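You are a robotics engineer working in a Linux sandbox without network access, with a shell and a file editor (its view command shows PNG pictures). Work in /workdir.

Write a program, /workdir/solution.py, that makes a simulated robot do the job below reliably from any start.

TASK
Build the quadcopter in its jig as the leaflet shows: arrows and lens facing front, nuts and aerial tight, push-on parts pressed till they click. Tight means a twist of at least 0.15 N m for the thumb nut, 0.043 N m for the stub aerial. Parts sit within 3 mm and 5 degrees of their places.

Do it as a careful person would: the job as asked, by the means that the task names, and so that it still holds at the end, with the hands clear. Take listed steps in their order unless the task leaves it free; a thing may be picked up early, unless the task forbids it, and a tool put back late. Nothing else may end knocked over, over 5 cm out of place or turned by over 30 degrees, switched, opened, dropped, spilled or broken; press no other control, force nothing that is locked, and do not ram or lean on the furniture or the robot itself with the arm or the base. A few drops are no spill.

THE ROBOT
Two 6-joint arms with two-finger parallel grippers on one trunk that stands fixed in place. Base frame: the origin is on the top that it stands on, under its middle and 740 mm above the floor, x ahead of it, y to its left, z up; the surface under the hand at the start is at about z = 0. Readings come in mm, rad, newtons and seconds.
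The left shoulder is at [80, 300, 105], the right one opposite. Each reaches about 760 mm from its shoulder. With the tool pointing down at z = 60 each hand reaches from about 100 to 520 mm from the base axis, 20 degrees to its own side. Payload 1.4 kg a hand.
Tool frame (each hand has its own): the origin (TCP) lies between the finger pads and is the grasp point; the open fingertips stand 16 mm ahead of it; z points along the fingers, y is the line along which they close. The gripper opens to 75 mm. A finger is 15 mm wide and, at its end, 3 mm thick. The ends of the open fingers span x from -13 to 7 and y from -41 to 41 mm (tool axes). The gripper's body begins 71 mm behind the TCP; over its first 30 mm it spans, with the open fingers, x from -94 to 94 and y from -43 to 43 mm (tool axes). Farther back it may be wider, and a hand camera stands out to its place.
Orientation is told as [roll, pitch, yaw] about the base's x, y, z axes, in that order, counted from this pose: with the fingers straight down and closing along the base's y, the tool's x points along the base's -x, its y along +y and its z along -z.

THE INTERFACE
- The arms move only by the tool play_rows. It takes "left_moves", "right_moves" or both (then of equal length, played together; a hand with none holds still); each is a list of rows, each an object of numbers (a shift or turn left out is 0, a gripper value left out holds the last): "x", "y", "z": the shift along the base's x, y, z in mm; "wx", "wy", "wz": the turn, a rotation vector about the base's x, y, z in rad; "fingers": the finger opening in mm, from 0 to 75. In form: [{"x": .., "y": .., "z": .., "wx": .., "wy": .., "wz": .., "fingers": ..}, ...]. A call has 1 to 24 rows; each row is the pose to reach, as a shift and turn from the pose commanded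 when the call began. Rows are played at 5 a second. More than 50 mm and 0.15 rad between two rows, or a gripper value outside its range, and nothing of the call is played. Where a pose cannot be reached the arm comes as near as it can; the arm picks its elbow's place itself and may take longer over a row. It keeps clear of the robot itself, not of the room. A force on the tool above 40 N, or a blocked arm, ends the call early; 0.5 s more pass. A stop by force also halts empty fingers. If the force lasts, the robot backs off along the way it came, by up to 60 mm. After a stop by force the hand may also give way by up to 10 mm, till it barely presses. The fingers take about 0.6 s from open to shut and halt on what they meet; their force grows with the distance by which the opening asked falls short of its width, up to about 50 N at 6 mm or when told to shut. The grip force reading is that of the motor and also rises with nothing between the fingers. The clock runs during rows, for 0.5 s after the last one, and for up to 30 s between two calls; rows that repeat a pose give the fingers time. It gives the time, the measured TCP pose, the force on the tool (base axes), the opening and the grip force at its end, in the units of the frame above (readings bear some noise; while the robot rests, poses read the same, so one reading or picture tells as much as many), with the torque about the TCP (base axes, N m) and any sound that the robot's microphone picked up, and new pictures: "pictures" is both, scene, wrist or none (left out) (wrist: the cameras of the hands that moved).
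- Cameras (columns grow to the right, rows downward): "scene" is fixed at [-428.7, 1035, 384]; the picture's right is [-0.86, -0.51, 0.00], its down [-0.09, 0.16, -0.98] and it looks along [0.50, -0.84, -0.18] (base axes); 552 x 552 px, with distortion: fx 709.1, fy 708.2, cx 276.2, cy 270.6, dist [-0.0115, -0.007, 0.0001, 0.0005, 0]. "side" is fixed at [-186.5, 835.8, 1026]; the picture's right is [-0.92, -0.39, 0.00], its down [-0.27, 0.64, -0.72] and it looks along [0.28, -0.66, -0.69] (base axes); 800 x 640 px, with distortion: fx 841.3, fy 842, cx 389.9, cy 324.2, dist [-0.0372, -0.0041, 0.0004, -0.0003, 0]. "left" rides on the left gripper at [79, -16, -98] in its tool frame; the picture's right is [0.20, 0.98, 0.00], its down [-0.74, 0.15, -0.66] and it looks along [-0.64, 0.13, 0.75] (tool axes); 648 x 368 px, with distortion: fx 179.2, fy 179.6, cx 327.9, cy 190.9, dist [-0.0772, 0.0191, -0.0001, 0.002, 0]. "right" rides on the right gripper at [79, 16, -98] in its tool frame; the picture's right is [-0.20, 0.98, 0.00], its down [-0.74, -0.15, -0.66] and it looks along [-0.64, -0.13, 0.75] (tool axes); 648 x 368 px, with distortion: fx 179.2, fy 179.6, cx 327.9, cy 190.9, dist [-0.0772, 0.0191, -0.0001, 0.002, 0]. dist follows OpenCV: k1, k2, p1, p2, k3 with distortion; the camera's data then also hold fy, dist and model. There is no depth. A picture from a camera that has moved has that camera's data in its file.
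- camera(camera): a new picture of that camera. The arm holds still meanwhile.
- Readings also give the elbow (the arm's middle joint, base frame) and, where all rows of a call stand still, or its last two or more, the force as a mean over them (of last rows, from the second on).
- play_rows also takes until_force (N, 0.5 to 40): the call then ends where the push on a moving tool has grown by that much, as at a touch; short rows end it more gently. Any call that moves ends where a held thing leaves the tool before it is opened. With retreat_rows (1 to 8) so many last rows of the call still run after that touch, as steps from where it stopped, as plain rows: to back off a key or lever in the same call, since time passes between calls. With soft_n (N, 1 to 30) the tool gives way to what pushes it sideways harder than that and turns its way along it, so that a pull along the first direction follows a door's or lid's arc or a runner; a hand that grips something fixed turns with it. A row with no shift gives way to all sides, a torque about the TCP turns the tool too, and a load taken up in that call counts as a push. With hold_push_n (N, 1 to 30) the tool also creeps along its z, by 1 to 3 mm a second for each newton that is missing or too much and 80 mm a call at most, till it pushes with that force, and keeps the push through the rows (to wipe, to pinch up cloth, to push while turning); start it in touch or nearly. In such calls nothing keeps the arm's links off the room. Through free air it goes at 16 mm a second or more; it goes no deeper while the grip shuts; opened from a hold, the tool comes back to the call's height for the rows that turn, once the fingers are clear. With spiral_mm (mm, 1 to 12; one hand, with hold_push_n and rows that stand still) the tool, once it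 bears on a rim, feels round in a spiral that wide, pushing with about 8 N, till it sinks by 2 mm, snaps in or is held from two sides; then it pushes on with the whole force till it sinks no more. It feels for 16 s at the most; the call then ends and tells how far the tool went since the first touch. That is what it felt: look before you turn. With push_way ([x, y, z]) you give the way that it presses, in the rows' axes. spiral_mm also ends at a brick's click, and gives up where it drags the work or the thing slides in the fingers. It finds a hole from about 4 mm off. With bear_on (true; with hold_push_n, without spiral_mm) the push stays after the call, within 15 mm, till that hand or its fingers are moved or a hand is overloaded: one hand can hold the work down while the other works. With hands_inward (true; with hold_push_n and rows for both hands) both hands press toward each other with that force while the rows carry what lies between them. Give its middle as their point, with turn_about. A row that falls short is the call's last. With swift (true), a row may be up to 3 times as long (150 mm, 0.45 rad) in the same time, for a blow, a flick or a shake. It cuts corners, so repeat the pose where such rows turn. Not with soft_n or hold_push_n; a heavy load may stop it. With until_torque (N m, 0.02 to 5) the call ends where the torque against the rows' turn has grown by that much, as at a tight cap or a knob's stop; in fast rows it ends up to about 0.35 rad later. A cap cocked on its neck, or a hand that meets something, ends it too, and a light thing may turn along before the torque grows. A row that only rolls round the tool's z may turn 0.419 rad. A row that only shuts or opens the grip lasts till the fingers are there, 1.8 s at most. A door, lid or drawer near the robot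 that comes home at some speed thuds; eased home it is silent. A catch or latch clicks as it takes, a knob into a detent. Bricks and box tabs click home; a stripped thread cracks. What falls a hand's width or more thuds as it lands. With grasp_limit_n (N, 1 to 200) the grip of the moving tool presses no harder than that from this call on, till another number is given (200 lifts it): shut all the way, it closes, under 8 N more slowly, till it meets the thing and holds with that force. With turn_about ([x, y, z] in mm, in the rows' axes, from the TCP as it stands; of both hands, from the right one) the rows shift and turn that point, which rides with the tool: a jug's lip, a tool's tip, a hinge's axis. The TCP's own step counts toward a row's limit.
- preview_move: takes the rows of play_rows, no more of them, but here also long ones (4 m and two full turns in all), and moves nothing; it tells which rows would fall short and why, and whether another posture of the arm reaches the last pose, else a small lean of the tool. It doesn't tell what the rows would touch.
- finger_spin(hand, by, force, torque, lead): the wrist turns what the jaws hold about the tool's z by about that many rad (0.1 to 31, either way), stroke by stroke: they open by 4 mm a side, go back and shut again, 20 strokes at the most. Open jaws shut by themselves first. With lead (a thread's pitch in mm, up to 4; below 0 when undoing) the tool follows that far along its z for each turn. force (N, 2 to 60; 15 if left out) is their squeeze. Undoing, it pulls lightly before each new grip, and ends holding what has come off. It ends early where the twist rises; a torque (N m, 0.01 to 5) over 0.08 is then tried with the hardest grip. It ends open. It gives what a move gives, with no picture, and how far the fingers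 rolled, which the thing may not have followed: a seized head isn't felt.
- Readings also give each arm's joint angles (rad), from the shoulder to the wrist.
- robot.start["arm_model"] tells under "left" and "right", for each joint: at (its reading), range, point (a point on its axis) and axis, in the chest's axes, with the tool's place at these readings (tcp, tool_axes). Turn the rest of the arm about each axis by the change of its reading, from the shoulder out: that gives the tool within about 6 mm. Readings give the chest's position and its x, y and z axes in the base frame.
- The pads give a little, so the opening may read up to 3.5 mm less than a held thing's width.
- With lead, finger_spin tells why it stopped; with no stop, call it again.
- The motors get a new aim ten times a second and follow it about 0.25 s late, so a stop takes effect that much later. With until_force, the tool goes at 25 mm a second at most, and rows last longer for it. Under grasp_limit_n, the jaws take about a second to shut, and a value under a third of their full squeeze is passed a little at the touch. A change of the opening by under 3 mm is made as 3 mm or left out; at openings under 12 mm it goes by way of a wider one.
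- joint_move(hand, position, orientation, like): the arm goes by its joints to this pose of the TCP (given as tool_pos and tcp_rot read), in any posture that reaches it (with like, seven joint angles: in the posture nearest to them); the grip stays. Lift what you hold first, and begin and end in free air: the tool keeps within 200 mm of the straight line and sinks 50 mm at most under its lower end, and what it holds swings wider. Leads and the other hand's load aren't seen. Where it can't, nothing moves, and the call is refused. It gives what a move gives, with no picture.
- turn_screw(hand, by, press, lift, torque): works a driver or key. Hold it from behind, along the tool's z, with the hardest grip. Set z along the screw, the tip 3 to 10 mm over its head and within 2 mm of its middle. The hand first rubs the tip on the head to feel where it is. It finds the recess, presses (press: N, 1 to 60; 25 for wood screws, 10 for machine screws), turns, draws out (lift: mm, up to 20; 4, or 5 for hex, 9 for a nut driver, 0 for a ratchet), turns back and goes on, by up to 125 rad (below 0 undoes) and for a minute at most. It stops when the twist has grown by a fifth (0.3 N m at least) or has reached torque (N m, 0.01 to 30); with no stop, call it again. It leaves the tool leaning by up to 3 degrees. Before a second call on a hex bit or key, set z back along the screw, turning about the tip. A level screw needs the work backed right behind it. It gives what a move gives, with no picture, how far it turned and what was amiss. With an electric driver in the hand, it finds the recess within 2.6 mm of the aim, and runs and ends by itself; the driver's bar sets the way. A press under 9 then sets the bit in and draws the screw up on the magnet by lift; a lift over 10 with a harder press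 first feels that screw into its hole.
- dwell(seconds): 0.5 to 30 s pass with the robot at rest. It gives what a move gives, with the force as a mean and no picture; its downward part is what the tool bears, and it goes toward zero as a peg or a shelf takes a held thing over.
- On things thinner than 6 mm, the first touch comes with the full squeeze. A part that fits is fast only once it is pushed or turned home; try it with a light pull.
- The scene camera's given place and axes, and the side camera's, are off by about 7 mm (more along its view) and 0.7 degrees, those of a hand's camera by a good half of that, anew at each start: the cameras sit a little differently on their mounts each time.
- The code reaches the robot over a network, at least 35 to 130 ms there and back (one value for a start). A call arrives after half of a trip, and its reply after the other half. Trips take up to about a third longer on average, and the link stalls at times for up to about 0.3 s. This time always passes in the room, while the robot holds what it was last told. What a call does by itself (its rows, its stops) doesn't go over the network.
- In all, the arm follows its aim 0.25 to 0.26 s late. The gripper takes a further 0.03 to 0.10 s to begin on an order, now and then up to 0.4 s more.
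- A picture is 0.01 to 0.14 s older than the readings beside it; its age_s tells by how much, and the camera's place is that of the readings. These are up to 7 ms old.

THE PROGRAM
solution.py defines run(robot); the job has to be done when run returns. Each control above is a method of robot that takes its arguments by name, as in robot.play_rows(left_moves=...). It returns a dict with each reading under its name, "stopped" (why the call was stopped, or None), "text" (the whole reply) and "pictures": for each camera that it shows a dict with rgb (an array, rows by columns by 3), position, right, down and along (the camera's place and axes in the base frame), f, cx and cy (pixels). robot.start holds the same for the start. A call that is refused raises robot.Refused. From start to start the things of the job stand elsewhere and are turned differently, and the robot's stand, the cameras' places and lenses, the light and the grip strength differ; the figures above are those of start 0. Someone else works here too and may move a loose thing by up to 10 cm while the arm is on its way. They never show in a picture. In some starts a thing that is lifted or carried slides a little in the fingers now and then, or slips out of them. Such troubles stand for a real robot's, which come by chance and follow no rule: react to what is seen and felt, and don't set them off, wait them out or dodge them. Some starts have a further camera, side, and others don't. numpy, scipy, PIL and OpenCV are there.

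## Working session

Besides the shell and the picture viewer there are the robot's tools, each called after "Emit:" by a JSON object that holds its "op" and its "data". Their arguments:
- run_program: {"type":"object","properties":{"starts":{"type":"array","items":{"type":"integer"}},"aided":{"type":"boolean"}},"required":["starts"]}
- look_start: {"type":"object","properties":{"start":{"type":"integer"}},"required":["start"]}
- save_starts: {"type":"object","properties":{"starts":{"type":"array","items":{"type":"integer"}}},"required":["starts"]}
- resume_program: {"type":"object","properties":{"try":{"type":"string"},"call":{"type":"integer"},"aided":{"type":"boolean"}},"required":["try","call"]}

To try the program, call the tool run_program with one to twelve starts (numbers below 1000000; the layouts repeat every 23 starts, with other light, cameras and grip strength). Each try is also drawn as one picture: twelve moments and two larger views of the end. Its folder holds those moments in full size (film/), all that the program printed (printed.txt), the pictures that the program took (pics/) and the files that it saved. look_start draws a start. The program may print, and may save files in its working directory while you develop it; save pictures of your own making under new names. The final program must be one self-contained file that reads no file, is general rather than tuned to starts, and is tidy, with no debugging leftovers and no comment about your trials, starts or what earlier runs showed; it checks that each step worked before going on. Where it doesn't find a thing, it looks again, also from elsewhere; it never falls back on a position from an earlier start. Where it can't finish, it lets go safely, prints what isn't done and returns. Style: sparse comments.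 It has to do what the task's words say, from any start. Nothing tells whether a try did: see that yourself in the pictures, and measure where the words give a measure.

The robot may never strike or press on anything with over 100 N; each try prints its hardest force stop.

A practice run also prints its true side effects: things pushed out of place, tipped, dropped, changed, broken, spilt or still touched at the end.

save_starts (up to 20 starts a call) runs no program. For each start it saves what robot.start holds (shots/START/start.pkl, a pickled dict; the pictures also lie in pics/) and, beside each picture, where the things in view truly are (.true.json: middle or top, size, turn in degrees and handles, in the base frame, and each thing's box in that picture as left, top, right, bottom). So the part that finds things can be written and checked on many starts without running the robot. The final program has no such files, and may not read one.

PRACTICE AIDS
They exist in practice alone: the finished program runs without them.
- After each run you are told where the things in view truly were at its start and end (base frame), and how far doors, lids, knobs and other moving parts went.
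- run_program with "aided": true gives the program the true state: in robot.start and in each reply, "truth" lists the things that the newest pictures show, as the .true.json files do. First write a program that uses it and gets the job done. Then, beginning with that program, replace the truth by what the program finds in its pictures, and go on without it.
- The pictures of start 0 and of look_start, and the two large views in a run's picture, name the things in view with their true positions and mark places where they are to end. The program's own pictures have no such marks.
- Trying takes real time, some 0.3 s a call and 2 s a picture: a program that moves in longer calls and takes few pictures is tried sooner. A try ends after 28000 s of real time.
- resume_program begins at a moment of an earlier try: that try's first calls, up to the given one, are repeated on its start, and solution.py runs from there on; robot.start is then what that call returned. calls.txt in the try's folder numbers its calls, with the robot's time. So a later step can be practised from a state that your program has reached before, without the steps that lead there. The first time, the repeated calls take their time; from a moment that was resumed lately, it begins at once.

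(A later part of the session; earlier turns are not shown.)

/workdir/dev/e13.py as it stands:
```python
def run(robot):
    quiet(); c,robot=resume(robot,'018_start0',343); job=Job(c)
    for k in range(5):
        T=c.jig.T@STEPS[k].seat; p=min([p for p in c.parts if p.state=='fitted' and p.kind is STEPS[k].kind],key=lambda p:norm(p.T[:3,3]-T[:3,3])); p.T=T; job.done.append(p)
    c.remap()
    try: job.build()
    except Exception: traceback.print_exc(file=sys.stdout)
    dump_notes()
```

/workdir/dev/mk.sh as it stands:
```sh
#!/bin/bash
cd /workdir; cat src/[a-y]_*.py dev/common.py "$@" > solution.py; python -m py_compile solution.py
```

```bash
cd /workdir && dev/mk.sh dev/e13.py && cat src/h_cell.py
```

```text
# ---------------------------------------------------------------- the workplace

GAZES = np.array([rz(a) @ ry(-p) @ rx(s) @ DOWN for a in np.arange(24) * PI / 12
                  for p in (-0.35, -0.15, 0, 0.15, 0.3, 0.45, 0.65) for s in (-0.4, -0.2, 0, 0.2, 0.4)])
PARKED = np.array([0, -0.25, 1.8, 1.4, PI / 2, 0])
RAISED = np.array([0, 0.1, 1.2, 1.45, PI / 2, 0])
RETREATS = [(20, 0, 0), (45, 0, 0), (30, 25, 0), (55, 45, 0), (100, 0, 0), (90, 70, 0), (160, 40, 0)] + [
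    (up, back, turn * PI / 4) for up, back in ((25, 30), (8, 35), (50, 70)) for turn in (4, 2, -2, 1, -1, 3, -3, 0)]
SIGHT = unit(np.array([0, -0.42, 1]))
FLOOR_GRID = grid((-60, -720), (860, 680), 4)


def best_run(gains, places):
    """The ends of the stretch with the largest sum, and that sum."""
    total = np.r_[0, gains.cumsum()]
    end = (total - np.minimum.accumulate(total)).argmax()
    start = total[:end + 1].argmin()
    edges = np.r_[places - 2, places[-1] + 2]
    return edges[start], edges[end], total[end] - total[start]


class Cell:
    """The two arms, what they have found, and their ways through it."""

    def __init__(self, robot):
        self.cal = Calibration()
        self.hands = [Hand(robot, side, self.cal) for side in SIDES]
        self.jig, self.parts, self.views, self.surveyed = None, [], [], False
        self.table, self.table_turn = np.array([[-20., -425.], [735., 340.]]), 0.0
        self.leaflet, self.measured = (455, -330, 330), False
        self.lay_ground()

    def other(self, hand):
        return self.hands[1 - self.hands.index(hand)]

    def off_table(self, points):
        """Distances beyond the table's front, right, back and left edges."""
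        local = points[..., :2] @ rz(self.table_turn)[:2, :2]
        return np.concatenate([self.table[0] - local, local - self.table[1]], -1)

    def lay_ground(self):
        """The heights of all that never moves. Walls stand at the back and right, other work lies on the left."""
        x, y = Heights.cells()
        beyond = self.off_table(np.stack([x, y], -1))
        ground = 70. * (beyond[..., 3] > 20) + 230. * (beyond[..., 3] > 110) * self.measured
        ground += 900. * ((beyond[..., 1:3] > 15 * self.measured).any(-1) | (np.hypot(np.maximum(x, 0), y) < 28))
        ground += np.select([np.hypot(x, y) < r for r in (40, 51, 57)], [112, 72, 52])
        for side in SIDES:
            u, v = (x, y) - apply(self.cal.foot(side), SHOULDER[side])[:2, None, None]
            ground += np.select([np.hypot(u, v) < 46, (abs(u + 7) < 43) & (abs(v) < 106)], [170, 60])
        foot, right, left = self.leaflet
        u, v = beyond[..., 2] + self.table[1, 0], beyond[..., 3] + self.table[1, 1]
        ground = np.maximum(ground, np.clip((u - foot) * 1.6 + 6, 0, 265) * ((v > right - 4) & (v < left + 4)))
        self.ground = np.float32(ground)
        self.remap()

    def heights_without(self, part, to_come=()):
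        return Heights(self.ground, [apply(b.T, s.points) for b in [*self.standing(part), *to_come] for s in b.model.solids])

    def remap(self):
        """Until the parts are known, anything may stand on the table."""
        self.heights = self.heights_without(None) if self.surveyed else Heights(np.maximum(self.ground, 62))

    def room(self, hand, q, extra=10):
        frames = hand.frames(q)
        load = None if hand.load is None else apply(self.cal.mount(hand.side) @ hand.grip, hand.load.kind.skin)
        return np.minimum(self.heights.room(hand.side, frames, hand.gap, extra, load),
                          apart(frames, self.other(hand).frames()) + 5)

    def clear_way(self, hand, a, b, extra=10, least=6):
        return self.room(hand, np.linspace(a, b, int(abs(b - a).max() / 0.025) + 3), extra).min() > least

    def ways_out(self, hand, q):
        """This posture, and roomy ones above or beside it to which the way from it is clear."""
        T = hand.tool(q)
        inward = unit((SHOULDER[hand.side] - T[:3, 3]) * [1, 1, 0])
        found = hand.readings(np.array([shifted(T, up * UP + rz(turn) @ inward * back) for up, back, turn in RETREATS]))
        extra = 1 if self.room(hand, q, 1) > -3 else -5
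        least, ways = min(4, self.room(hand, q, extra) - 1), [q]
        for way in found[slack(found) > 0.02]:
            if len(ways) < 7 and self.room(hand, way) > 6 and self.clear_way(hand, q, way, extra, least):
                ways.append(way)
        return ways

    def route(self, hand, q, start=None):
        if slack(q) < 0:
            return None
        starts, ends = self.ways_out(hand, hand.q if start is None else start), self.ways_out(hand, q)
        for i, j in sorted(itertools.product(range(len(starts)), range(len(ends))), key=sum):
            if self.clear_way(hand, starts[i], ends[j]):
                return [starts[i]] * (i > 0) + [ends[j]] + [q] * (j > 0)
        for via in [PARKED, *(np.where(np.arange(6) % 5, raised, share * starts[0] + (1 - share) * q)
                              for raised in (PARKED, RAISED) for share in (0.5, 0, 1, 0.25, 0.75))]:
            i = next((i for i, way in enumerate(starts) if self.clear_way(hand, way, via)), None)
            j = next((j for j, way in enumerate(ends) if i is not None and self.clear_way(hand, via, way)), None)
            if j is not None:
                return [starts[i]] * (i > 0) + [via, ends[j]] + [q] * (j > 0)
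        return None

    def park(self, hand):
        if abs(hand.q - PARKED).max() > 0.15:
            self.travel(hand, PARKED, False)

    def travel(self, hand, q, make_way=True):
        if make_way:
            self.park(self.other(hand))
        way = self.route(hand, q)
        if way is None:
            raise Fault(f'the {hand.side} arm has no free way')
        for step in way:
            hand.sweep(step)

    # ------------------------------------------------------------ looking

    def viewpoints(self, hand, target, distances):
        """Postures that look at a point, with how slanted the view is and the distance."""
        mount = self.cal.mount(hand.side)
        ray = mount[:3, :3] @ SIGHT
        T = np.array([pose(target - R @ (mount[:3, 3] + d * ray), R) for R in GAZES for d in distances])
        q, slant = hand.readings(T), np.arccos(-T[:, 2, :3] @ ray)
        good = np.flatnonzero((slack(q) > 0.1) & (q[:, 2] < 2.5) & (slant < 1.0))
        good = good[self.room(hand, q[good], 16) > 18] if len(good) else good
        return q[good], slant[good], np.tile(distances, len(GAZES))[good]

    def look_from(self, hand, postures, cost):
        """A picture from the cheapest of the postures that the arm can get to."""
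        for k in np.argsort(cost)[:6]:
            if self.route(hand, postures[k]):
                with contextlib.suppress(Fault):
                    self.travel(hand, postures[k])
                    return self.look(hand)
        return None

    def look_at(self, hand, target, distance=250, slant=0.0):
        self.park(self.other(hand))
        q, slants, distances = self.viewpoints(hand, target, distance * np.array([0.85, 1, 1.15, 1.35]))
        return self.look_from(hand, q, 1.5 * (slants - slant) ** 2 + abs(distances - distance) / 150
                              + 0.1 * abs(q - hand.q).max(1, initial=0))

    def look(self, hand):
        view = hand.picture()
        self.place_view(view)
        self.tone(hand, view)
        return view

    def place_view(self, view):
        mount = self.cal.mount(view.side)
        view.T = self.cal.tool(view.side, view.q, view.lag) @ mount
        view.riders = [(gripper_model(round(view.gap)), inv(mount))]

    def on_table(self, spots):
        return (self.off_table(spots).max(-1) < 3) & (Heights.lookup(self.ground, spots) < 10)

    def tone(self, hand, view):
        """Evens out a picture's colours and marks where loose parts could show."""
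        pixels = grid((1.5, 1.5), view.size, 4)
        shape, spots = pixels.shape[:2], view.on_plane(pixels, 0)
        unhidden = view.trace(view.with_riders([]), view.rays(pixels))[0] < 0
        free = unhidden & self.on_table(spots)
        likely = free | unhidden & self.on_table(view.on_plane(pixels, 30))
        view.free = cv2.resize(np.uint8(likely.reshape(shape)), tuple(view.size), interpolation=cv2.INTER_NEAREST) > 0
        if self.jig:
            free &= abs(apply(inv(self.jig.T), spots)[:, :2]).max(1) > 99
        free = free.reshape(shape)
        small = cv2.resize(view.raw, free.shape[::-1], interpolation=cv2.INTER_AREA)[free]
        if len(small) > 300:
            blueness = tones(small) @ [0, -1, 1]
            hand.table_colours.append(np.median(small[blueness > np.percentile(blueness, 85) - 0.1], 0))
        even_out(view, free, np.median(hand.table_colours or [TABLE], 0))

    def measure_table(self):
        """Finds the table's edges and the leaflet's foot from where the pictures show bare table."""
        spots = np.concatenate([FLOOR_GRID, 0 * FLOOR_GRID[..., :1]], -1)
        votes = 0
        for view in self.views:
            self.place_view(view)
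            local = apply(inv(view.T), spots)
            uv = view.pixels(local)
            tone = view.sample(uv, view.tones) - tones(TABLE)
            votes += ((norm(tone[..., 1:]) < 0.055) & (abs(tone[..., 0]) < 0.55) & view.inside(uv, 2)
                      & (local[..., 2] > 0.35 * norm(local)) & (norm(local) < 750))
        us, vs, best = FLOOR_GRID[0, :, 0], FLOOR_GRID[:, 0, 1], None
        for turn in np.arange(-6, 6.1, 0.5) * DEG:
            cells = np.float32((FLOOR_GRID @ rz(-turn)[:2, :2] - FLOOR_GRID[0, 0]) / 4)
            bare = cv2.remap(np.float32(votes >= 2), cells, None, cv2.INTER_LINEAR)
            right, left, across = best_run(bare[:, (us > 120) & (us < 480)].mean(1) - 0.3, vs)
            _, back, along = best_run(bare[(vs > right) & (vs < left)].mean(0) - 0.2, us)
            if best is None or across + along > best[0]:
                best = across + along, turn, bare, right, left, back
        _, self.table_turn, bare, right, left, back = best
        self.table, self.measured = np.array([[-20, right], [back, left]]), True
        u, v = self.jig.T[:2, 3] @ rz(self.table_turn)[:2, :2]
        foot = best_run(np.where(us > u + 104, 0.5 - bare[abs(vs - v) < 130].mean(0), -1), us)[0]
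        strip = 0.35 - bare[:, (us > foot + 6) & (us < foot + 50)].mean(1)
        self.leaflet = (foot, *best_run(np.where(abs(vs - v) < 300, strip, -1), vs)[:2])
        self.lay_ground()

    def survey(self, shift=0):
        """Pictures of the whole table."""
        spots = grid((130 + shift / 2, self.table[0, 1] + 110 + shift), self.table[1] - 60, 230)
        spots = np.c_[spots.reshape(-1, 2), np.zeros(spots[..., 0].size)] @ rz(-self.table_turn)
        spots = spots[(Heights.lookup(self.ground, spots) < 60) & (norm(spots - self.jig.T[:3, 3]) > 70)]
        views = []
        for hand, sign in zip(self.hands, (1, -1)):
            own = spots[sign * spots[:, 1] > 0]
            for spot in own[np.argsort(np.arctan2(*(own - SHOULDER[hand.side])[:, 1::-1].T))]:
                views.append(self.look_at(hand, spot))
        return [view for view in views if view]

    def sight_jig(self, view):
        """Finds the jig in a view and learns the arm's errors from it."""
        seen = None
        if self.jig and any(s[0] == view.side for s in self.cal.sightings):
            seen = Body(self.jig.model, self.jig.T, spread_of(8, 3))
            fit([view], [seen], (6, 4, 3, 2), coarse=12)
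        if seen is None or seen.support < 0.58:
            seen = find_jig(view)
        if seen is None or seen.support < 0.5 or seen.extent < 450:
            return False
        if self.jig is None:
            self.jig = Body(JIG.model, resting(JIG, 0, seen.T[:2, 3], heading(seen.T)))
            self.jig.anchor = self.jig.T, spread_of((100, 100, 0.01), (0.01, 0.01, 30))
        self.cal.add(view, self.jig, seen.T, 4 * seen.doubt + spread_of(0.35, 0.1))
        self.cal.solve(3)
        return True

    def calibrate(self, hand):
        """Looks at the jig from postures that differ as much as can be."""
        self.park(self.other(hand))
        been, sighted = [], 0
        for _ in range(16):
            centre = self.jig.T[:3, 3] if self.jig else np.array([360., 0, 0])
            q, slant, _ = self.viewpoints(hand, centre + 15 * UP, np.array([205, 250, 310] if sighted > 1 else [260, 300]))
            novelty = np.min([norm((q - b) * [1.5, 2, 2, 1.5, 1.5, 0.7]) for b in been], 0) if been else 0
            view = self.look_from(hand, q, (0.8 if sighted > 1 else 3) * slant ** 2 - novelty)
            been.append(hand.q)
            if view is not None:
                hand.find_mount(view)
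                self.place_view(view)
                self.views.append(view)
                sighted += self.sight_jig(view)
            if sighted >= 7:
                return
        raise Fault(f'the {hand.side} camera has not found the jig')

    # ------------------------------------------------------------ finding the parts

    def standing(self, but=None):
        return [self.jig] + [part for part in self.parts if part.state != 'held' and part is not but]

    def missing(self, kind):
        return kind.count - sum(part.kind is kind for part in self.parts)

    def second_looks(self, part, views):
        """The part as the nearest views that take it in have it."""
        near = [(norm(part.middle() - view.T[:3, 3]), k) for k, view in enumerate(views)
                if view.inside(view.project(part.middle()), 12)]
        looks = []
        for distance, k in sorted(near):
            if distance < 430 and len(looks) < 4:
                seen = refit(views[k], part, self.standing(part), 6, 4)
                looks += [(views[k], seen)] * int(seen.shown > 0.75)
        return looks

    def find_parts(self, views, any_rest=False):
        """Adds the parts that are missing, as far as the views show them."""
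        for key in dict.fromkeys(kind.key for kind in KINDS):
            kinds = [kind for kind in KINDS if kind.key == key]
            if not any(map(self.missing, kinds)):
                continue
            seeds = [(norm(view.on_plane(middle, 10)[0] - view.T[:3, 3]), view, middle, area)
                     for view in views for middle, area in blots(view, key, view.free)]
            tried = []
            for distance, view, middle, area in sorted(seeds, key=lambda seed: seed[0]):
                at = view.on_plane(middle, 10)[0]
                patch = view.rays(middle + grid((-2, -2), (3, 3), 2))
                if distance > 480 or not any(map(self.missing, kinds)):
                    break
                if sum(norm(at - t) < 15 for t in tried) > 3 or (view.trace(self.standing(), patch)[0] >= 0).any():
                    continue
                part = explain(view, middle, area, kinds, self.standing(), any_rest)
                tried += [at] * (part is not None)
                if part and self.missing(part.kind) and part.looks_right() and self.on_table(part.middle()):
                    looks = [(v, seen) for v, seen in self.second_looks(part, views) if v is not view]
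                    if not looks or np.mean([seen.looks_right() for _, seen in looks]) > 0.3:
                        self.parts.append(part)
                        self.learn_from(part, [(view, part)] + looks)

    def learn_from(self, part, looks):
        """Uses the lines of sight to a loose part to learn the arms' errors away from the jig."""
        part.mark = Body(part.model, part.T)
        part.mark.anchor = part.T, spread_of((50, 50, 0.2), (0.1, 0.1, 40))
        for view, seen in looks:
            if seen.looks_right():
                ray = unit(seen.T[:3, 3] - view.T[:3, 3])
                doubt = spread_of(0.9, 20)
                doubt[:3, :3] += 12 ** 2 * np.outer(ray, ray)
                self.cal.add(view, part.mark, seen.T, doubt)

    def take_stock(self):
        """Learns the arms' errors, the table and the parts."""
        for hand in self.hands:
            self.park(hand)
        for hand in self.hands:
            self.calibrate(hand)
            self.park(hand)
            self.views.append(self.look(hand))
        for shift in (0, 115, -50):
            self.measure_table()
            self.views += self.survey(shift)
            self.measure_table()
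            for view in self.views:
                self.tone(self.hands[SIDES.index(view.side)], view)
            self.find_parts(self.views, any_rest=shift < 0)
            self.cal.solve(3)
            for part in self.parts:
                part.T = resting(part.kind, part.rest, part.mark.T[:2, 3] + (part.middle() - part.T[:3, 3])[:2],
                                 heading(part.T @ inv(part.kind.rests[part.rest])))
            if not any(map(self.missing, KINDS)):
                break
        self.jig.anchor = self.jig.T, spread_of(0.01, 0.01)
        pickle.dump([slim(v, True) for v in self.views], open('views.pkl', 'wb'))  # DEV
        self.surveyed, self.views = True, []
        self.remap()

    def review(self, view, around, within=200):
        """Checks the loose parts near a point against a view, and looks for those that have gone."""
        gone = []
        for part in self.parts:
            if part.state == 'loose' and norm(part.middle() - around) < within and norm(part.middle() - view.T[:3, 3]) < 330:
                seen = refit(view, part, self.standing(part), 4, 5)
                if seen.looks_right():
                    part.T = seen.T if norm(part.middle() - around) < 20 else part.T
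                elif seen.shown > 0.8 and not seen.seems_there():
                    note('gone', view, seen, part.kind.name)
                    gone.append(part)
        if gone:
            self.find_again(gone, [view])
        return not gone

    def find_again(self, gone, views):
        self.parts = [part for part in self.parts if part not in gone]
        self.find_parts(views, any_rest=True)
        self.search([part.kind for part in gone], [part.middle() for part in gone], views)

    def search(self, kinds, near=(), views=()):
        """Looks for missing parts, first near some points and then all over the table."""
        self.surveyed, views = False, list(views)
        self.remap()
        for point, distance, hand in itertools.product(near, (280, 210), self.hands):
            if any(map(self.missing, kinds)) and not hand.load:
                views += filter(None, [self.look_at(hand, point, distance)])
                self.find_parts(views, any_rest=True)
        for shift in (0, 115):
            if any(map(self.missing, kinds)):
                self.find_parts(self.survey(shift), any_rest=True)
        self.surveyed = True
        self.remap()
```

Emit:
{"op": "resume_program", "data": {"try": "018_start0", "call": 343, "aided": true}}

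```text
start 0: the program ran to its end; ended at 1588 s after 493 calls; force stops 0; side effects: quad frame was pushed out of place; picture: runs/029_start0/film.png
truly, at the start (base frame, mm): motor arm middle [304.0, 113.0, 14.0], turned -177.0 degrees; motor arm middle [166.0, 13.0, 14.0], turned -161.0 degrees; motor arm middle [453.0, 48.0, 14.0], turned 169.0 degrees; motor arm middle [396.0, 188.0, 14.0], turned 98.0 degrees; power board middle [108.0, -134.0, 10.0], turned -150.0 degrees; small battery middle [489.0, 198.0, 13.0], turned 88.0 degrees; thumb nut middle [342.0, 157.0, 10.0], turned -91.0 degrees; thumb nut middle [250.0, 210.0, 10.0], turned -90.0 degrees; thumb nut middle [295.0, 269.0, 10.0], turned -129.0 degrees; thumb nut middle [238.0, 267.0, 10.0], turned -121.0 degrees; flight controller middle [548.0, -389.0, 5.0], turned 136.0 degrees; dome cover middle [246.0, -215.0, 20.0], turned -71.0 degrees; nose camera middle [160.0, 114.0, 12.0], turned 71.0 degrees; stub aerial middle [364.0, 319.0, 7.0], turned -75.0 degrees; positioning puck middle [421.0, -238.0, 12.0], turned -117.0 degrees; teal propeller middle [472.0, -350.0, 9.0], turned -137.0 degrees
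truly, at the end (base frame, mm): motor arm middle [111.0, -142.0, 32.0], turned -46.0 degrees; motor arm middle [182.0, -97.0, 33.0], turned -11.0 degrees; motor arm middle [60.0, -31.0, 32.0], turned 94.0 degrees; motor arm middle [139.0, -6.0, 34.0], turned 63.0 degrees; power board middle [109.0, -74.0, 44.0], turned -65.0 degrees; small battery middle [489.0, 198.0, 13.0], turned 88.0 degrees; thumb nut middle [217.0, -14.0, 10.0], turned -12.0 degrees; thumb nut middle [121.0, -4.0, 11.0], turned -95.0 degrees; thumb nut middle [125.0, -31.0, 44.0], turned 65.0 degrees; thumb nut middle [154.0, 91.0, 12.0], turned 90.0 degrees; dome cover middle [242.0, -218.0, 20.0], turned -70.0 degrees; nose camera middle [160.0, 115.0, 12.0], turned 72.0 degrees; stub aerial middle [364.0, 319.0, 7.0], turned -75.0 degrees; positioning puck middle [421.0, -238.0, 12.0], turned -117.0 degrees; teal propeller middle [472.0, -350.0, 9.0], turned -137.0 degrees; orange propeller middle [223.0, -412.0, 9.0], turned 155.0 degrees
```

```bash
cd /workdir && ls runs/029_start0 | head -30; cut -c1-220 runs/029_start0/log.txt | head -170
```

```text
calls.txt
film
film.png
log.txt
notes.pkl
pics
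plays.pkl
printed.txt
solution.py
== thumb nut [286. 270.] left last cost 4.9 pen 0.0 tilt 0/0 t 525.2
hover #0 sup 0.76 ext 165 match 0.21 shown 1.00 [ 1.9 -0.3 -0.   0.   0.   0.2] gap 39.3 F [ 0.4  0.3 -0.5]
closed #1 sup 0.60 ext 140 match 0.16 shown 0.95 [ 0.4  0.3  0.  -0.   0.   0.1] gap 22.4 F [ 0.5 -0.7  0.2] [ 0.4  0.   1.  -0.1 -0.2 -0.5]
jig #2 sup 0.52 ext 1339 [-0.4  0.5 -0.6 -0.1  0.   0.1] [-0.8  0.1  0.   0.  -0.   0. ]
held #3 sup 0.39 ext 138 match 0.04 shown 0.95 [ 0.1 -0.  -0.   0.   0.   0. ] [0.41 0.3 ] slid 0.0
jig #4 sup 0.52 ext 1346 [-1.1 -0.  -0.8 -0.1  0.1 -0. ] [-0.8  0.2  0.   0.  -0.   0. ]
held #5 sup 0.37 ext 140 match 0.05 shown 0.95 [ 0.1  0.  -0.   0.   0.   0. ] [0.39 0.28] slid 0.0
lined up [ 0.6  1.8 15.4  0.2 -0.2  0.3]
lowered [-0.8 -1.   9.5 -0.3 -0.  -0.5] gap 22.4 F [-3.4  2.9 -1.3] 
lowered [ 0.5 -0.4  3.6  0.1 -0.2 -0.2] gap 22.4 F [ 2.  -2.1  2.6] 
Trying again: the left hand has no room to turn the thumb nut.
slow  [-1.36  0.19  1.88  1.02  1.59  1.48] [-1.36  0.2   1.9   0.97  1.6   1.49]
then [-1.36  0.19  1.88  1.02  1.59  1.48]
held #6 sup 0.30 ext 138 match 0.07 shown 0.95 [-0. -0.  0.  0. -0.  0.] [0.33 0.22 0.19 0.2  0.13 0.05] slid 0.0
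down [ 1.9  3.6 29.8 -0.5 -2.2 -0.5] gap 22.4 F [-5.2  2.4 25. ]
left #7 sup 0.01 ext 150 match -0.07 shown 1.00 [ 0.2 -0.1 -0.   0.   0.   0. ]
== thumb nut [334. 157.] left via cost 7.1 pen 0.0 tilt 0/0 t 674.3
hover #8 sup 0.74 ext 167 match 0.17 shown 1.00 [ 1.7  1.  -0.   0.   0.  -0.1] gap 39.3 F [0.5 0.6 0.2]
closed #9 sup 0.43 ext 135 match 0.09 shown 0.95 [-0.8 -1.   0.   0.  -0.  -0.1] gap 22.4 F [ 0.2 -0.2 -0.6] [-0.3 -0.4 -0.6 -0.1  0.  -0.1]
held #10 sup 0.21 ext 135 match 0.06 shown 0.95 [-0. -0.  0.  0. -0.  0.] [0.24 0.07 0.08 0.1  0.08 0.  ] slid 0.0
down [ 6.1 -2.8 19.5 -1.8 -2.4 -0.2] gap 22.4 F [-2.6  1.3 14.8]
left #11 sup 0.01 ext 148 match -0.07 shown 1.00 [ 0.   0.1 -0.  -0.   0.   0. ]
== thumb nut [242. 210.] left via cost 7.1 pen 0.0 tilt 0/0 t 819.1
hover #12 sup 0.78 ext 166 match 0.31 shown 1.00 [ 1.2 -0.1 -0.  -0.   0.   0.1] gap 39.5 F [-0.3  0.   0.7]
closed #13 sup 0.53 ext 132 match 0.17 shown 0.95 [ 1.1 -1.4  0.   0.   0.  -0.1] gap 22.4 F [ 0.2 -0.8  0.3] [ 0.8  0.   0.4  0.  -0.2  0.3]
slow  [-1.4   0.29  1.79  0.98  1.51  0.66] [-1.42  0.29  1.8   1.    1.6   0.66]
then [-1.4   0.29  1.79  0.98  1.52  0.67]
held up  [-1.4   0.29  1.79  0.98  1.52  0.67] [-1.42  0.29  1.8   1.    1.6   0.66]
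Trying again: the left arm was held up on its way.
slow  [-1.31  0.21  1.9   0.88  1.65 -0.51] [-1.27  0.3   1.78  1.    1.6  -0.5 ]
then [-1.31  0.21  1.9   0.88  1.65 -0.51]
held up  [-1.31  0.21  1.9   0.88  1.65 -0.51] [-1.27  0.3   1.78  1.    1.6  -0.5 ]
While recovering: the left arm was held up on its way.
slow  [-1.27  0.3   1.78  1.02  1.64 -0.51] [-1.27  0.3   1.78  1.    1.6  -0.5 ]
then [-1.27  0.3   1.78  1.02  1.64 -0.51]
held #14 sup 0.33 ext 132 match 0.06 shown 0.95 [ 0.  -0.1  0.   0.   0.  -0. ] [0.36 0.27] slid 0.0
down [-12.    1.6  14.7  -0.9   3.7   0. ] gap 22.4 F [-3.4 -0.3 12.5]
left #15 sup 0.01 ext 155 match 0.11 shown 1.00 [-3.8  0.  -0.   0.  -0.   0. ]
== thumb nut [228. 267.] left via cost 7.2 pen 0.0 tilt 0/0 t 972.0
hover #16 sup 0.75 ext 166 match 0.21 shown 1.00 [ 1.1  0.1 -0.  -0.   0.   0.3] gap 39.5 F [0.8 0.  0.5]
closed #17 sup 0.55 ext 151 match 0.14 shown 0.97 [ 0.4 -0.2  0.   0.   0.  -0. ] gap 23.1 F [-0.3  0.   0.3] [ 0.1  0.1 -0.2 -0.1  0.1  0.2]
slow  [-1.26  0.29  1.77  1.02  1.56 -0.5 ] [-1.27  0.31  1.77  1.    1.6  -0.5 ]
then [-1.26  0.29  1.77  1.02  1.56 -0.5 ]
held #18 sup 0.36 ext 139 match 0.10 shown 0.95 [-0.1  0.1 -0.1 -0.  -0.  -0. ] [0.42 0.33] slid 0.0
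down [ 6.9  7.6 21.3  0.9 -1.6  0.3] gap 22.4 F [ 4.9  2.7 17.3]
left #19 sup 0.01 ext 160 match -0.03 shown 1.00 [ 0.1  0.1  0.  -0.   0.   0. ]
== thumb nut [116.  -5.] left via cost 9.3 pen 0.0 tilt 32/27 t 1122.2
gone #20 sup 0.03 ext 124 match -0.06 shown 1.00 thumb nut
Trying again: something has been moved.
== thumb nut [115.  -4.] left via cost 9.3 pen 0.0 tilt 32/27 t 1240.1
slow  [-1.21  0.21  1.9   1.1   2.15  1.74] [-1.22  0.21  1.91  1.06  2.15  1.74]
then [-1.21  0.21  1.9   1.11  2.15  1.74]
hover #21 sup 0.12 ext 158 match -0.04 shown 1.00 [-2.2 -2.7  0.   0.  -0.  -0.6] gap 39.0 F [-0.5  1.7  3.2]
slow  [-1.22  0.17  1.77  1.25  2.16  1.75] [-1.21  0.17  1.76  1.28  2.15  1.74]
then [-1.22  0.17  1.77  1.25  2.16  1.75]
Trying again: the thumb nut is not where it was.
== thumb nut [144.  90.] left via cost 14.9 pen 0.0 tilt 0/0 t 1375.5
hover #22 sup 0.29 ext 120 match 0.28 shown 0.88 [-0.1 -1.6  0.   0.  -0.   1.1] gap 39.3 F [-0.1  0.3  0. ]
Trying again: the fingers have shut on 19 mm, which is not the thumb nut.
== thumb nut [143.  88.] left via cost 15.3 pen 0.0 tilt 14/14 t 1422.4
hover #23 sup 0.37 ext 112 match 0.38 shown 0.64 [ 3.   1.7 -0.  -0.  -0.  -0.3] gap 38.7 F [ 0.2  0.2 -0.1]
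Trying again: the fingers have shut on 19 mm, which is not the thumb nut.
== thumb nut [147.  90.] right via cost 15.3 pen 0.0 tilt 14/14 t 1403.6
hover #24 sup 0.20 ext 162 match 0.08 shown 1.00 [ 2.7 -0.1 -0.  -0.  -0.   0.4] gap 39.0 F [-0.4  0.1 -0.4]
Trying again: the thumb nut is not where it was.
Traceback (most recent call last):
  File "solution.py", line 2182, in run
    try: job.build()
         ~~~~~~~~~^^
  File "solution.py", line 2078, in build
    part = self.do_step(step)
  File "solution.py", line 2034, in do_step
    part, leg = self.choose(step)
                ~~~~~~~~~~~^^^^^^
  File "solution.py", line 2016, in choose
    raise GiveUp(f'no {step.kind.name} is {"within reach" if plans else "to be found"}')
sol.GiveUp: no thumb nut is within reach
```

View /workdir/runs/029_start0/film.png

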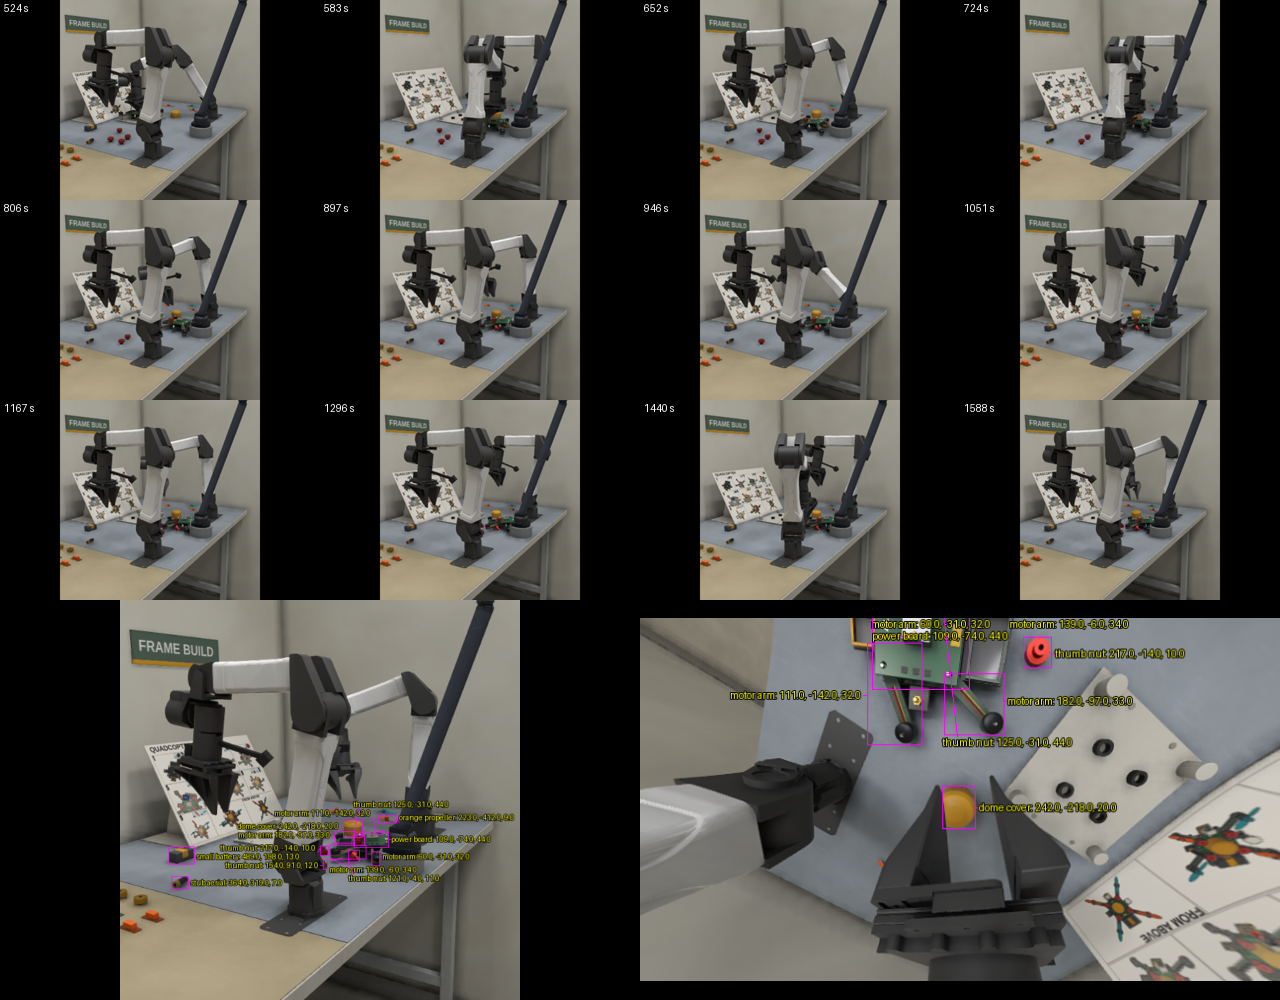

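```bash
cd /workdir && cat src/i_plan.py src/e_room.py
```

```text
# ---------------------------------------------------------------- planning grasps

# The fingers close along axis on point, reach depth past it and stay floor above the table. A hold with a
# penalty only serves for carrying.
Hold = collections.namedtuple('Hold', 'point axis width depth floor penalty round', defaults=[0, False])
Leg = collections.namedtuple('Leg', 'cost hand hold grasp source target rest last')
ALONG_X, ALONG_Y, ALONG_Z = (1, 0, 0), (0, 1, 0), (0, 0, 1)
HOLDS = {ARM: [Hold((x, 0, 4.2), ALONG_Y, 16.2, 4, 0.3, 0.3 * (x != -70)) for x in (-70, -83, -50, -28)]
         + [Hold((0, 0, 15), ALONG_Y, 23.4, 8, 5.5, 0.1, True)],
         BOARD: [Hold((0, 0, 10.5), axis, 27, 7, 4) for axis in (ALONG_X, ALONG_Y)],
         NUT: [Hold((0, 0, 14.3), ALONG_Y, 25, 7, 5, 0, True)],
         CONTROLLER: [Hold((0, 0, 6.5), axis, 32, 6, 1.2) for axis in (ALONG_X, ALONG_Y)],
         DOME: [Hold((0, 0, 20), ALONG_Y, 55, 10, 8, 0, True)],
         BATTERY: [Hold((0, 0, 18), ALONG_X, 29, 7, 10), Hold((0, 0, 18), ALONG_Y, 56, 7, 10)]
         + [Hold((0, y, 18), ALONG_X, 29, 7, 4, 0.3) for y in (-18, 18)],
         NOSE: [Hold((0, 0, 15), ALONG_Y, 21.9, 7, 7.5), Hold((-3.5, 0, 16), ALONG_X, 27, 7, 4, 0.3)],
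         PUCK: [Hold((0, 0, 28.5), ALONG_Y, 25.8, 7, 10, 0, True), Hold((0, 0, 7), ALONG_Y, 17.3, 6, 3, 0.3),
                Hold((0, 0, 17), ALONG_Z, 35, 6, 3, 0.5)],
         AERIAL: [Hold((0, 0, 36), ALONG_Y, 12.7, 11, 10, 0, True), Hold((0, 0, 18), ALONG_Y, 13.5, 6, 3, 0.3)],
         TEAL_PROP: [Hold((0, 0, 10), ALONG_Y, 12, 6, 4), Hold((0, 0, 11.5), ALONG_Y, 12, 4, 7.2, 0.3, True)]}
HOLDS[ORANGE_PROP] = HOLDS[TEAL_PROP]
SCREWED = (NUT, AERIAL)
HOVER, FINGER_END, REGRASP_COST = 22, 15.8, 4


def opening(hold, taking):
    return min(hold.width + (14 if taking and not hold.penalty else 9), 75)


@functools.cache
def holds(kind, rest, rough):
    """The proper holds, or the rough ones, which may also be askew."""
    if not rough:
        return [hold for hold in HOLDS[kind] if not hold.penalty]
    R, found = kind.rests[rest][:3, :3], []
    for hold in HOLDS[kind]:
        any_way = hold.round and abs(R[2, 2]) > 0.9
        turns = (0,) if any_way and not kind.fold else range(0, 180, 15) if any_way else (0, -14, 14, -28, 28)
        for turn, cant in itertools.product(np.array(turns) * DEG, (0, -0.25, 0.25)):
            axis, askew = rz(turn) @ R @ hold.axis, 0 if any_way else abs(turn)
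            found.append(hold._replace(axis=tuple(unit(axis + cant * UP) @ R), round=any_way, floor=min(hold.floor, 7.2),
                                       width=hold.width / np.cos(askew) + 14 * np.tan(askew) + 12 * abs(cant),
                                       penalty=0.1 + hold.penalty + 4 * askew + 8 * abs(cant)))
    return found


@functools.lru_cache(4)
def alone(kind, rest):
    return Heights(None, [apply(kind.rests[rest], s.points) for s in kind.model.solids])


@functools.cache
def grasps(kind, rest, hold):
    """Tool poses in the part's frame by which it can be taken from the table."""
    T, found = kind.rests[rest], []
    point, axis = apply(T, hold.point), T[:3, :3] @ hold.axis
    tilts = np.arange(-54, 55, 6) if hold.penalty else np.arange(-36, 37, 9) if rest == 0 else np.r_[-48:-31:2, -14, 0, 14, 32:49:2]
    for y, tilt in itertools.product((axis, -axis) if abs(axis[2]) < 0.3 else (), tilts * DEG):
        z = unit(y * y[2] - UP)
        R = np.c_[np.cross(y, z), y, z] @ ry(tilt)
        spare = point[2] - (hold.floor if rest == 0 else 0.7) - 6.2 * abs(np.sin(tilt)) - abs(y[2]) * opening(hold, True) / 2
        depth = min(hold.depth, spare / -R[2, 2])
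        tool = pose(point + (depth - FINGER_END) * R[:, 2], R)
        body = np.vstack([finger_points(FINGER_ROOT, hold.width + 2), finger_points(FINGER_TIP, hold.width + 5), *HAND.values()])
        if depth > 1 and alone(kind, rest).above(apply(tool, body), 0).min() > -0.5:
            found.append(inv(T) @ tool)
    return np.array(found).reshape(-1, 4, 4)


def twins(kind, T):
    """The poses in which a part looks as it does at T."""
    n = kind.fold or (24 if abs(T[2, 2]) > 0.9 else 1)
    return np.array([T @ pose(R=rz(2 * PI * k / n)) for k in range(n)])


class Planner:
    """Finds the cheapest way to bring a part to its goal, if need be by putting it down and taking it anew.

    places are the poses in which a leg can end, first those at the goal, and to_go what is left to pay from each.
    """

    def __init__(self, cell, part, goal, to_come=()):
        self.cell, self.part, self.kind = cell, part, part.kind
        self.heights = cell.heights_without(part, to_come)
        self.places = twins(self.kind, goal)
        self.ends = len(self.places)
        self.rests, self.to_go = np.zeros(self.ends, int), np.zeros(self.ends)

    def costs(self, hand, poses, grasp, gap, lean, hover=HOVER):
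        """For each grasp (rows) and pose of the part: how awkward it is to hold it there."""
        tools = poses @ grasp[:, None]
        q = hand.readings(tools)
        ease = np.minimum(slack(q), slack(hand.readings(pose(hover * UP) @ tools)))
        cost, good = np.full(ease.shape, np.inf), ease > 0.035
        if good.any():
            frames = hand.frames(q[good])
            free, snug, roomy = (self.heights.room(hand.side, frames, gap, extra) > -0.2 for extra in (-5, 0, 4))
            free &= apart(frames, self.cell.other(hand).frames(PARKED)) > 8
            failures = sum(abs(q[good] - bad).max(1) < 0.2 for bad in hand.failed)
            cost[good] = np.where(free, 0.06 / ease[good] + 1.5 * ~roomy + 15 * ~snug + 6 * failures
                                  + lean * (1 + tools[good][:, 2, 2]), np.inf)
        return cost

    def onward(self, hand, hold, grasp, rest):
        """The cost of bringing the part, so held, to each of the places."""
        ends, gap = self.places[:self.ends], opening(hold, False)
        fitting = np.full((len(grasp), self.ends), np.inf)
        if rest == 0 and not hold.penalty:
            fitting = self.costs(hand, ends, grasp, gap, 400 if self.kind in SCREWED else 30, ENTRY[self.kind] + 8)
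            if self.kind in SCREWED:
                fitting += 4 * np.isinf(fitting).mean(1, keepdims=True)
        return np.c_[fitting, self.costs(hand, self.places[self.ends:], grasp, gap, 8) + REGRASP_COST]

    def stations(self):
        """Ways to put the part down in free places, spread over where the arms work best."""
        kind, spots = self.kind, grid((110, -420), (440, 421), 12).reshape(-1, 2)
        bare = (self.heights.map < 2) & (self.cell.off_table(np.stack(Heights.cells(), -1)).max(-1) < 0)
        free = cv2.distanceTransform(np.uint8(bare), cv2.DIST_L2, 3)
        rests = {0, self.part.rest} | {k for k, T in enumerate(kind.rests) if self.part.T[2, 2] < -0.5 and abs(T[2, 2]) < 0.6}
        found = []
        for rest in rests:
            for turn in np.arange(12 // len(twins(kind, kind.rests[rest])) or 1) * PI / 6:
                outline = cv2.convexHull(np.float32(apply(resting(kind, rest, (0, 0), turn), kind.skin)[:, :2]))[:, 0]
                outline = np.vstack([outline, (outline + np.roll(outline, 1, 0)) / 2, outline / 2])
                room = Heights.lookup(free, spots[:, None] + outline).min(1)
                for wish in (170, 0), (200, 80), (200, -80), (320, 210), (320, -210), (270, 0), (230, 180), (230, -180):
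                    merit = np.where(room > 9, np.minimum(room, 45) - 0.3 * norm(spots - wish), -np.inf)
                    if np.isfinite(merit.max()):
                        found.append((rest, twins(kind, resting(kind, rest, spots[merit.argmax()], turn))))
                        room = np.where(norm(spots - spots[merit.argmax()]) < 35, 0, room)
        return found

    def add_stations(self):
        found = self.stations()
        owner = np.repeat(range(len(found)), [len(poses) for _, poses in found])
        spots, rests, moves = np.concatenate([poses for _, poses in found]), np.array([r for r, _ in found])[owner], []
        self.places, self.rests = np.r_[self.places, spots], np.r_[self.rests, rests]
        for hand, rest in itertools.product(self.cell.hands, set(rests)):
            for hold in holds(self.kind, rest, False):
                grasp = grasps(self.kind, rest, hold)
                if len(grasp):
                    take = self.costs(hand, spots[rests == rest], grasp, opening(hold, True), 8)
                    moves.append((owner[rests == rest], take, self.onward(hand, hold, grasp, rest)))
        left = np.full(len(found), np.inf)
        for _ in range(4):
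            self.to_go = np.r_[np.zeros(self.ends), left[owner]]
            for owners, take, onward in moves:
                np.minimum.at(left, owners, (take + (onward + self.to_go).min(1)[:, None]).min(0))

    def best_leg(self, rough=False):
        sources, rest, options, legs = twins(self.kind, self.part.T), self.part.rest, [], []
        for hand, hold in itertools.product(self.cell.hands, holds(self.kind, rest, rough)):
            grasp = grasps(self.kind, rest, hold)
            take = self.costs(hand, sources, grasp, opening(hold, True), 8) + hold.penalty
            able = np.isfinite(take).any(1)
            if able.any():
                options.append((take.min(), hand, hold, grasp[able], take[able]))
        for least, hand, hold, grasp, take in sorted(options, key=lambda option: option[0]):
            if not rough or len(legs) < 6:
                total = take.min(1)[:, None] + self.onward(hand, hold, grasp, rest) + self.to_go
                g, k = np.unravel_index(total.argmin(), total.shape)
                if np.isfinite(total[g, k]):
                    legs.append(Leg(total[g, k], hand, hold, grasp[g], sources[take[g].argmin()], self.places[k],
                                    self.rests[k], k < self.ends))
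        return min(legs, key=lambda leg: leg.cost, default=None)

    def first_leg(self):
        leg = self.best_leg()
        if leg is None or leg.cost > REGRASP_COST + 1.5:
            self.add_stations()
            leg = self.best_leg()
        if leg is None or leg.cost > 20:
            leg = min(filter(None, [leg, self.best_leg(rough=True)]), key=lambda leg: leg.cost, default=None)
        return leg

    def way_down(self, leg, grasp):
        """Where best to put the part down, given how it truly lies in the fingers."""
        self.add_stations()
        total = self.onward(leg.hand, leg.hold._replace(penalty=1), grasp[None], 0)[0] + np.minimum(self.to_go, 50)
        k = total.argmin()
        return leg._replace(grasp=grasp, target=self.places[k], rest=self.rests[k], last=False) if np.isfinite(total[k]) else None


# ---------------------------------------------------------------- room to move

FINGER_TIP = skin(finger_solids(0)[3:4], 3)
FINGER_ROOT = skin(finger_solids(0)[4:6], 11)
HAND = {side: skin([box((-94, 12), (-50, 50), (-160, -64), BLACK),
                    box((-21, 21), (-21, 21), (-24, 2), BLACK).moved(MOUNT[side]),
                    box((12, 70), (-15, 15), (-135, -100), BLACK)], 13) for side in SIDES}
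LINKS = [(2, skin([box((-45, 260), (-38, 38), (-40, 95), BLACK)], 40)),
         (3, skin([box((-40, 100), (-36, 36), (-108, 35), BLACK)], 25))]
BULK = [(1, (0, 0, 60), 50), (1, (0, 0, 160), 45), (2, (0, 0, 10), 60), (2, (90, 0, 60), 42), (2, (170, 0, 60), 42),
        (3, (0, 0, 0), 50), (3, (55, 0, -70), 50), (5, (0, 0, -20), 50), (5, (0, 0, -100), 85),
        (5, (-120, 0, -60), 38), (5, (-44, 0, -150), 48)]


def finger_points(points, gap):
    one = points + [0, gap / 2, 0]
    return np.vstack([one, one * [1, -1, 1]])


def placed(T, points):
    """Points in many frames at once: (..., n, 3)."""
    return points @ np.swapaxes(T[..., :3, :3], -1, -2) + T[..., None, :3, 3]


def bulk(frames):
    """Middles of the balls that stand for an arm."""
    return np.stack([placed(frames[..., k, :, :], np.array([at], float))[..., 0, :] for k, at, _ in BULK], -2)


def apart(frames, other):
    """The distance between two arms."""
    radii = np.array([r for *_, r in BULK])
    return (norm(bulk(frames)[..., None, :] - bulk(other)) - radii - radii[:, None]).min((-1, -2))


class Heights:
    """A map of how high things stand, a cell to the millimetre."""

    ORIGIN, SHAPE = np.array([-300, -800]), (1600, 1250)

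    def __init__(self, ground=None, solids=()):
        self.map = np.zeros(self.SHAPE, np.float32) if ground is None else ground.copy()
        for points in sorted(solids, key=lambda p: p[:, 2].max()):
            cells = points[:, :2] - self.ORIGIN
            lo = np.maximum(cells.min(0).astype(int) - 1, 0)
            patch = self.map[lo[1]:int(cells[:, 1].max()) + 3, lo[0]:int(cells[:, 0].max()) + 3]
            if patch.size:
                outline = cv2.convexHull(np.round((cells - lo) * 8).astype(np.int32))
                mask = cv2.fillConvexPoly(np.zeros(patch.shape, np.uint8), outline, 1, shift=3)
                np.maximum(patch, mask * np.float32(points[:, 2].max()), out=patch)
        self.wider = {0: self.map}

    @classmethod
    def cells(cls):
        return np.meshgrid(np.arange(cls.SHAPE[1]) + cls.ORIGIN[0], np.arange(cls.SHAPE[0]) + cls.ORIGIN[1])

    @classmethod
    def lookup(cls, values, points):
        i = np.clip((points[..., 1] - cls.ORIGIN[1] + 0.5).astype(int), 0, cls.SHAPE[0] - 1)
        j = np.clip((points[..., 0] - cls.ORIGIN[0] + 0.5).astype(int), 0, cls.SHAPE[1] - 1)
        return values[i, j]

    def above(self, points, margin):
        """The points' heights over whatever stands within margin of them."""
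        if margin not in self.wider:
            grown = self.map
            for k in range(margin):
                grown = cv2.dilate(grown, cv2.getStructuringElement(cv2.MORPH_RECT if k % 2 else cv2.MORPH_CROSS, (3, 3)))
            self.wider[margin] = grown
        return points[..., 2] - self.lookup(self.wider[margin], points)

    def room(self, side, frames, gap, extra=0, load=None):
        """By how much an arm with these link frames clears everything; extra widens the margins."""
        tool = frames[..., -1, :, :] @ FLANGE
        body = np.vstack([finger_points(FINGER_ROOT, gap), HAND[side]])
        tips = finger_points(FINGER_TIP, gap) if load is None else np.vstack([finger_points(FINGER_TIP, gap), load])
        room = np.minimum(self.above(placed(tool, tips[::3] if extra > 4 else tips), max(2 + extra, 1)).min(-1),
                          self.above(placed(tool, body), 6 + extra).min(-1) - 3)
        for k, points in LINKS:
            room = np.minimum(room, self.above(placed(frames[..., k, :, :], points), 6 + extra).min(-1) - 10)
        return room
```

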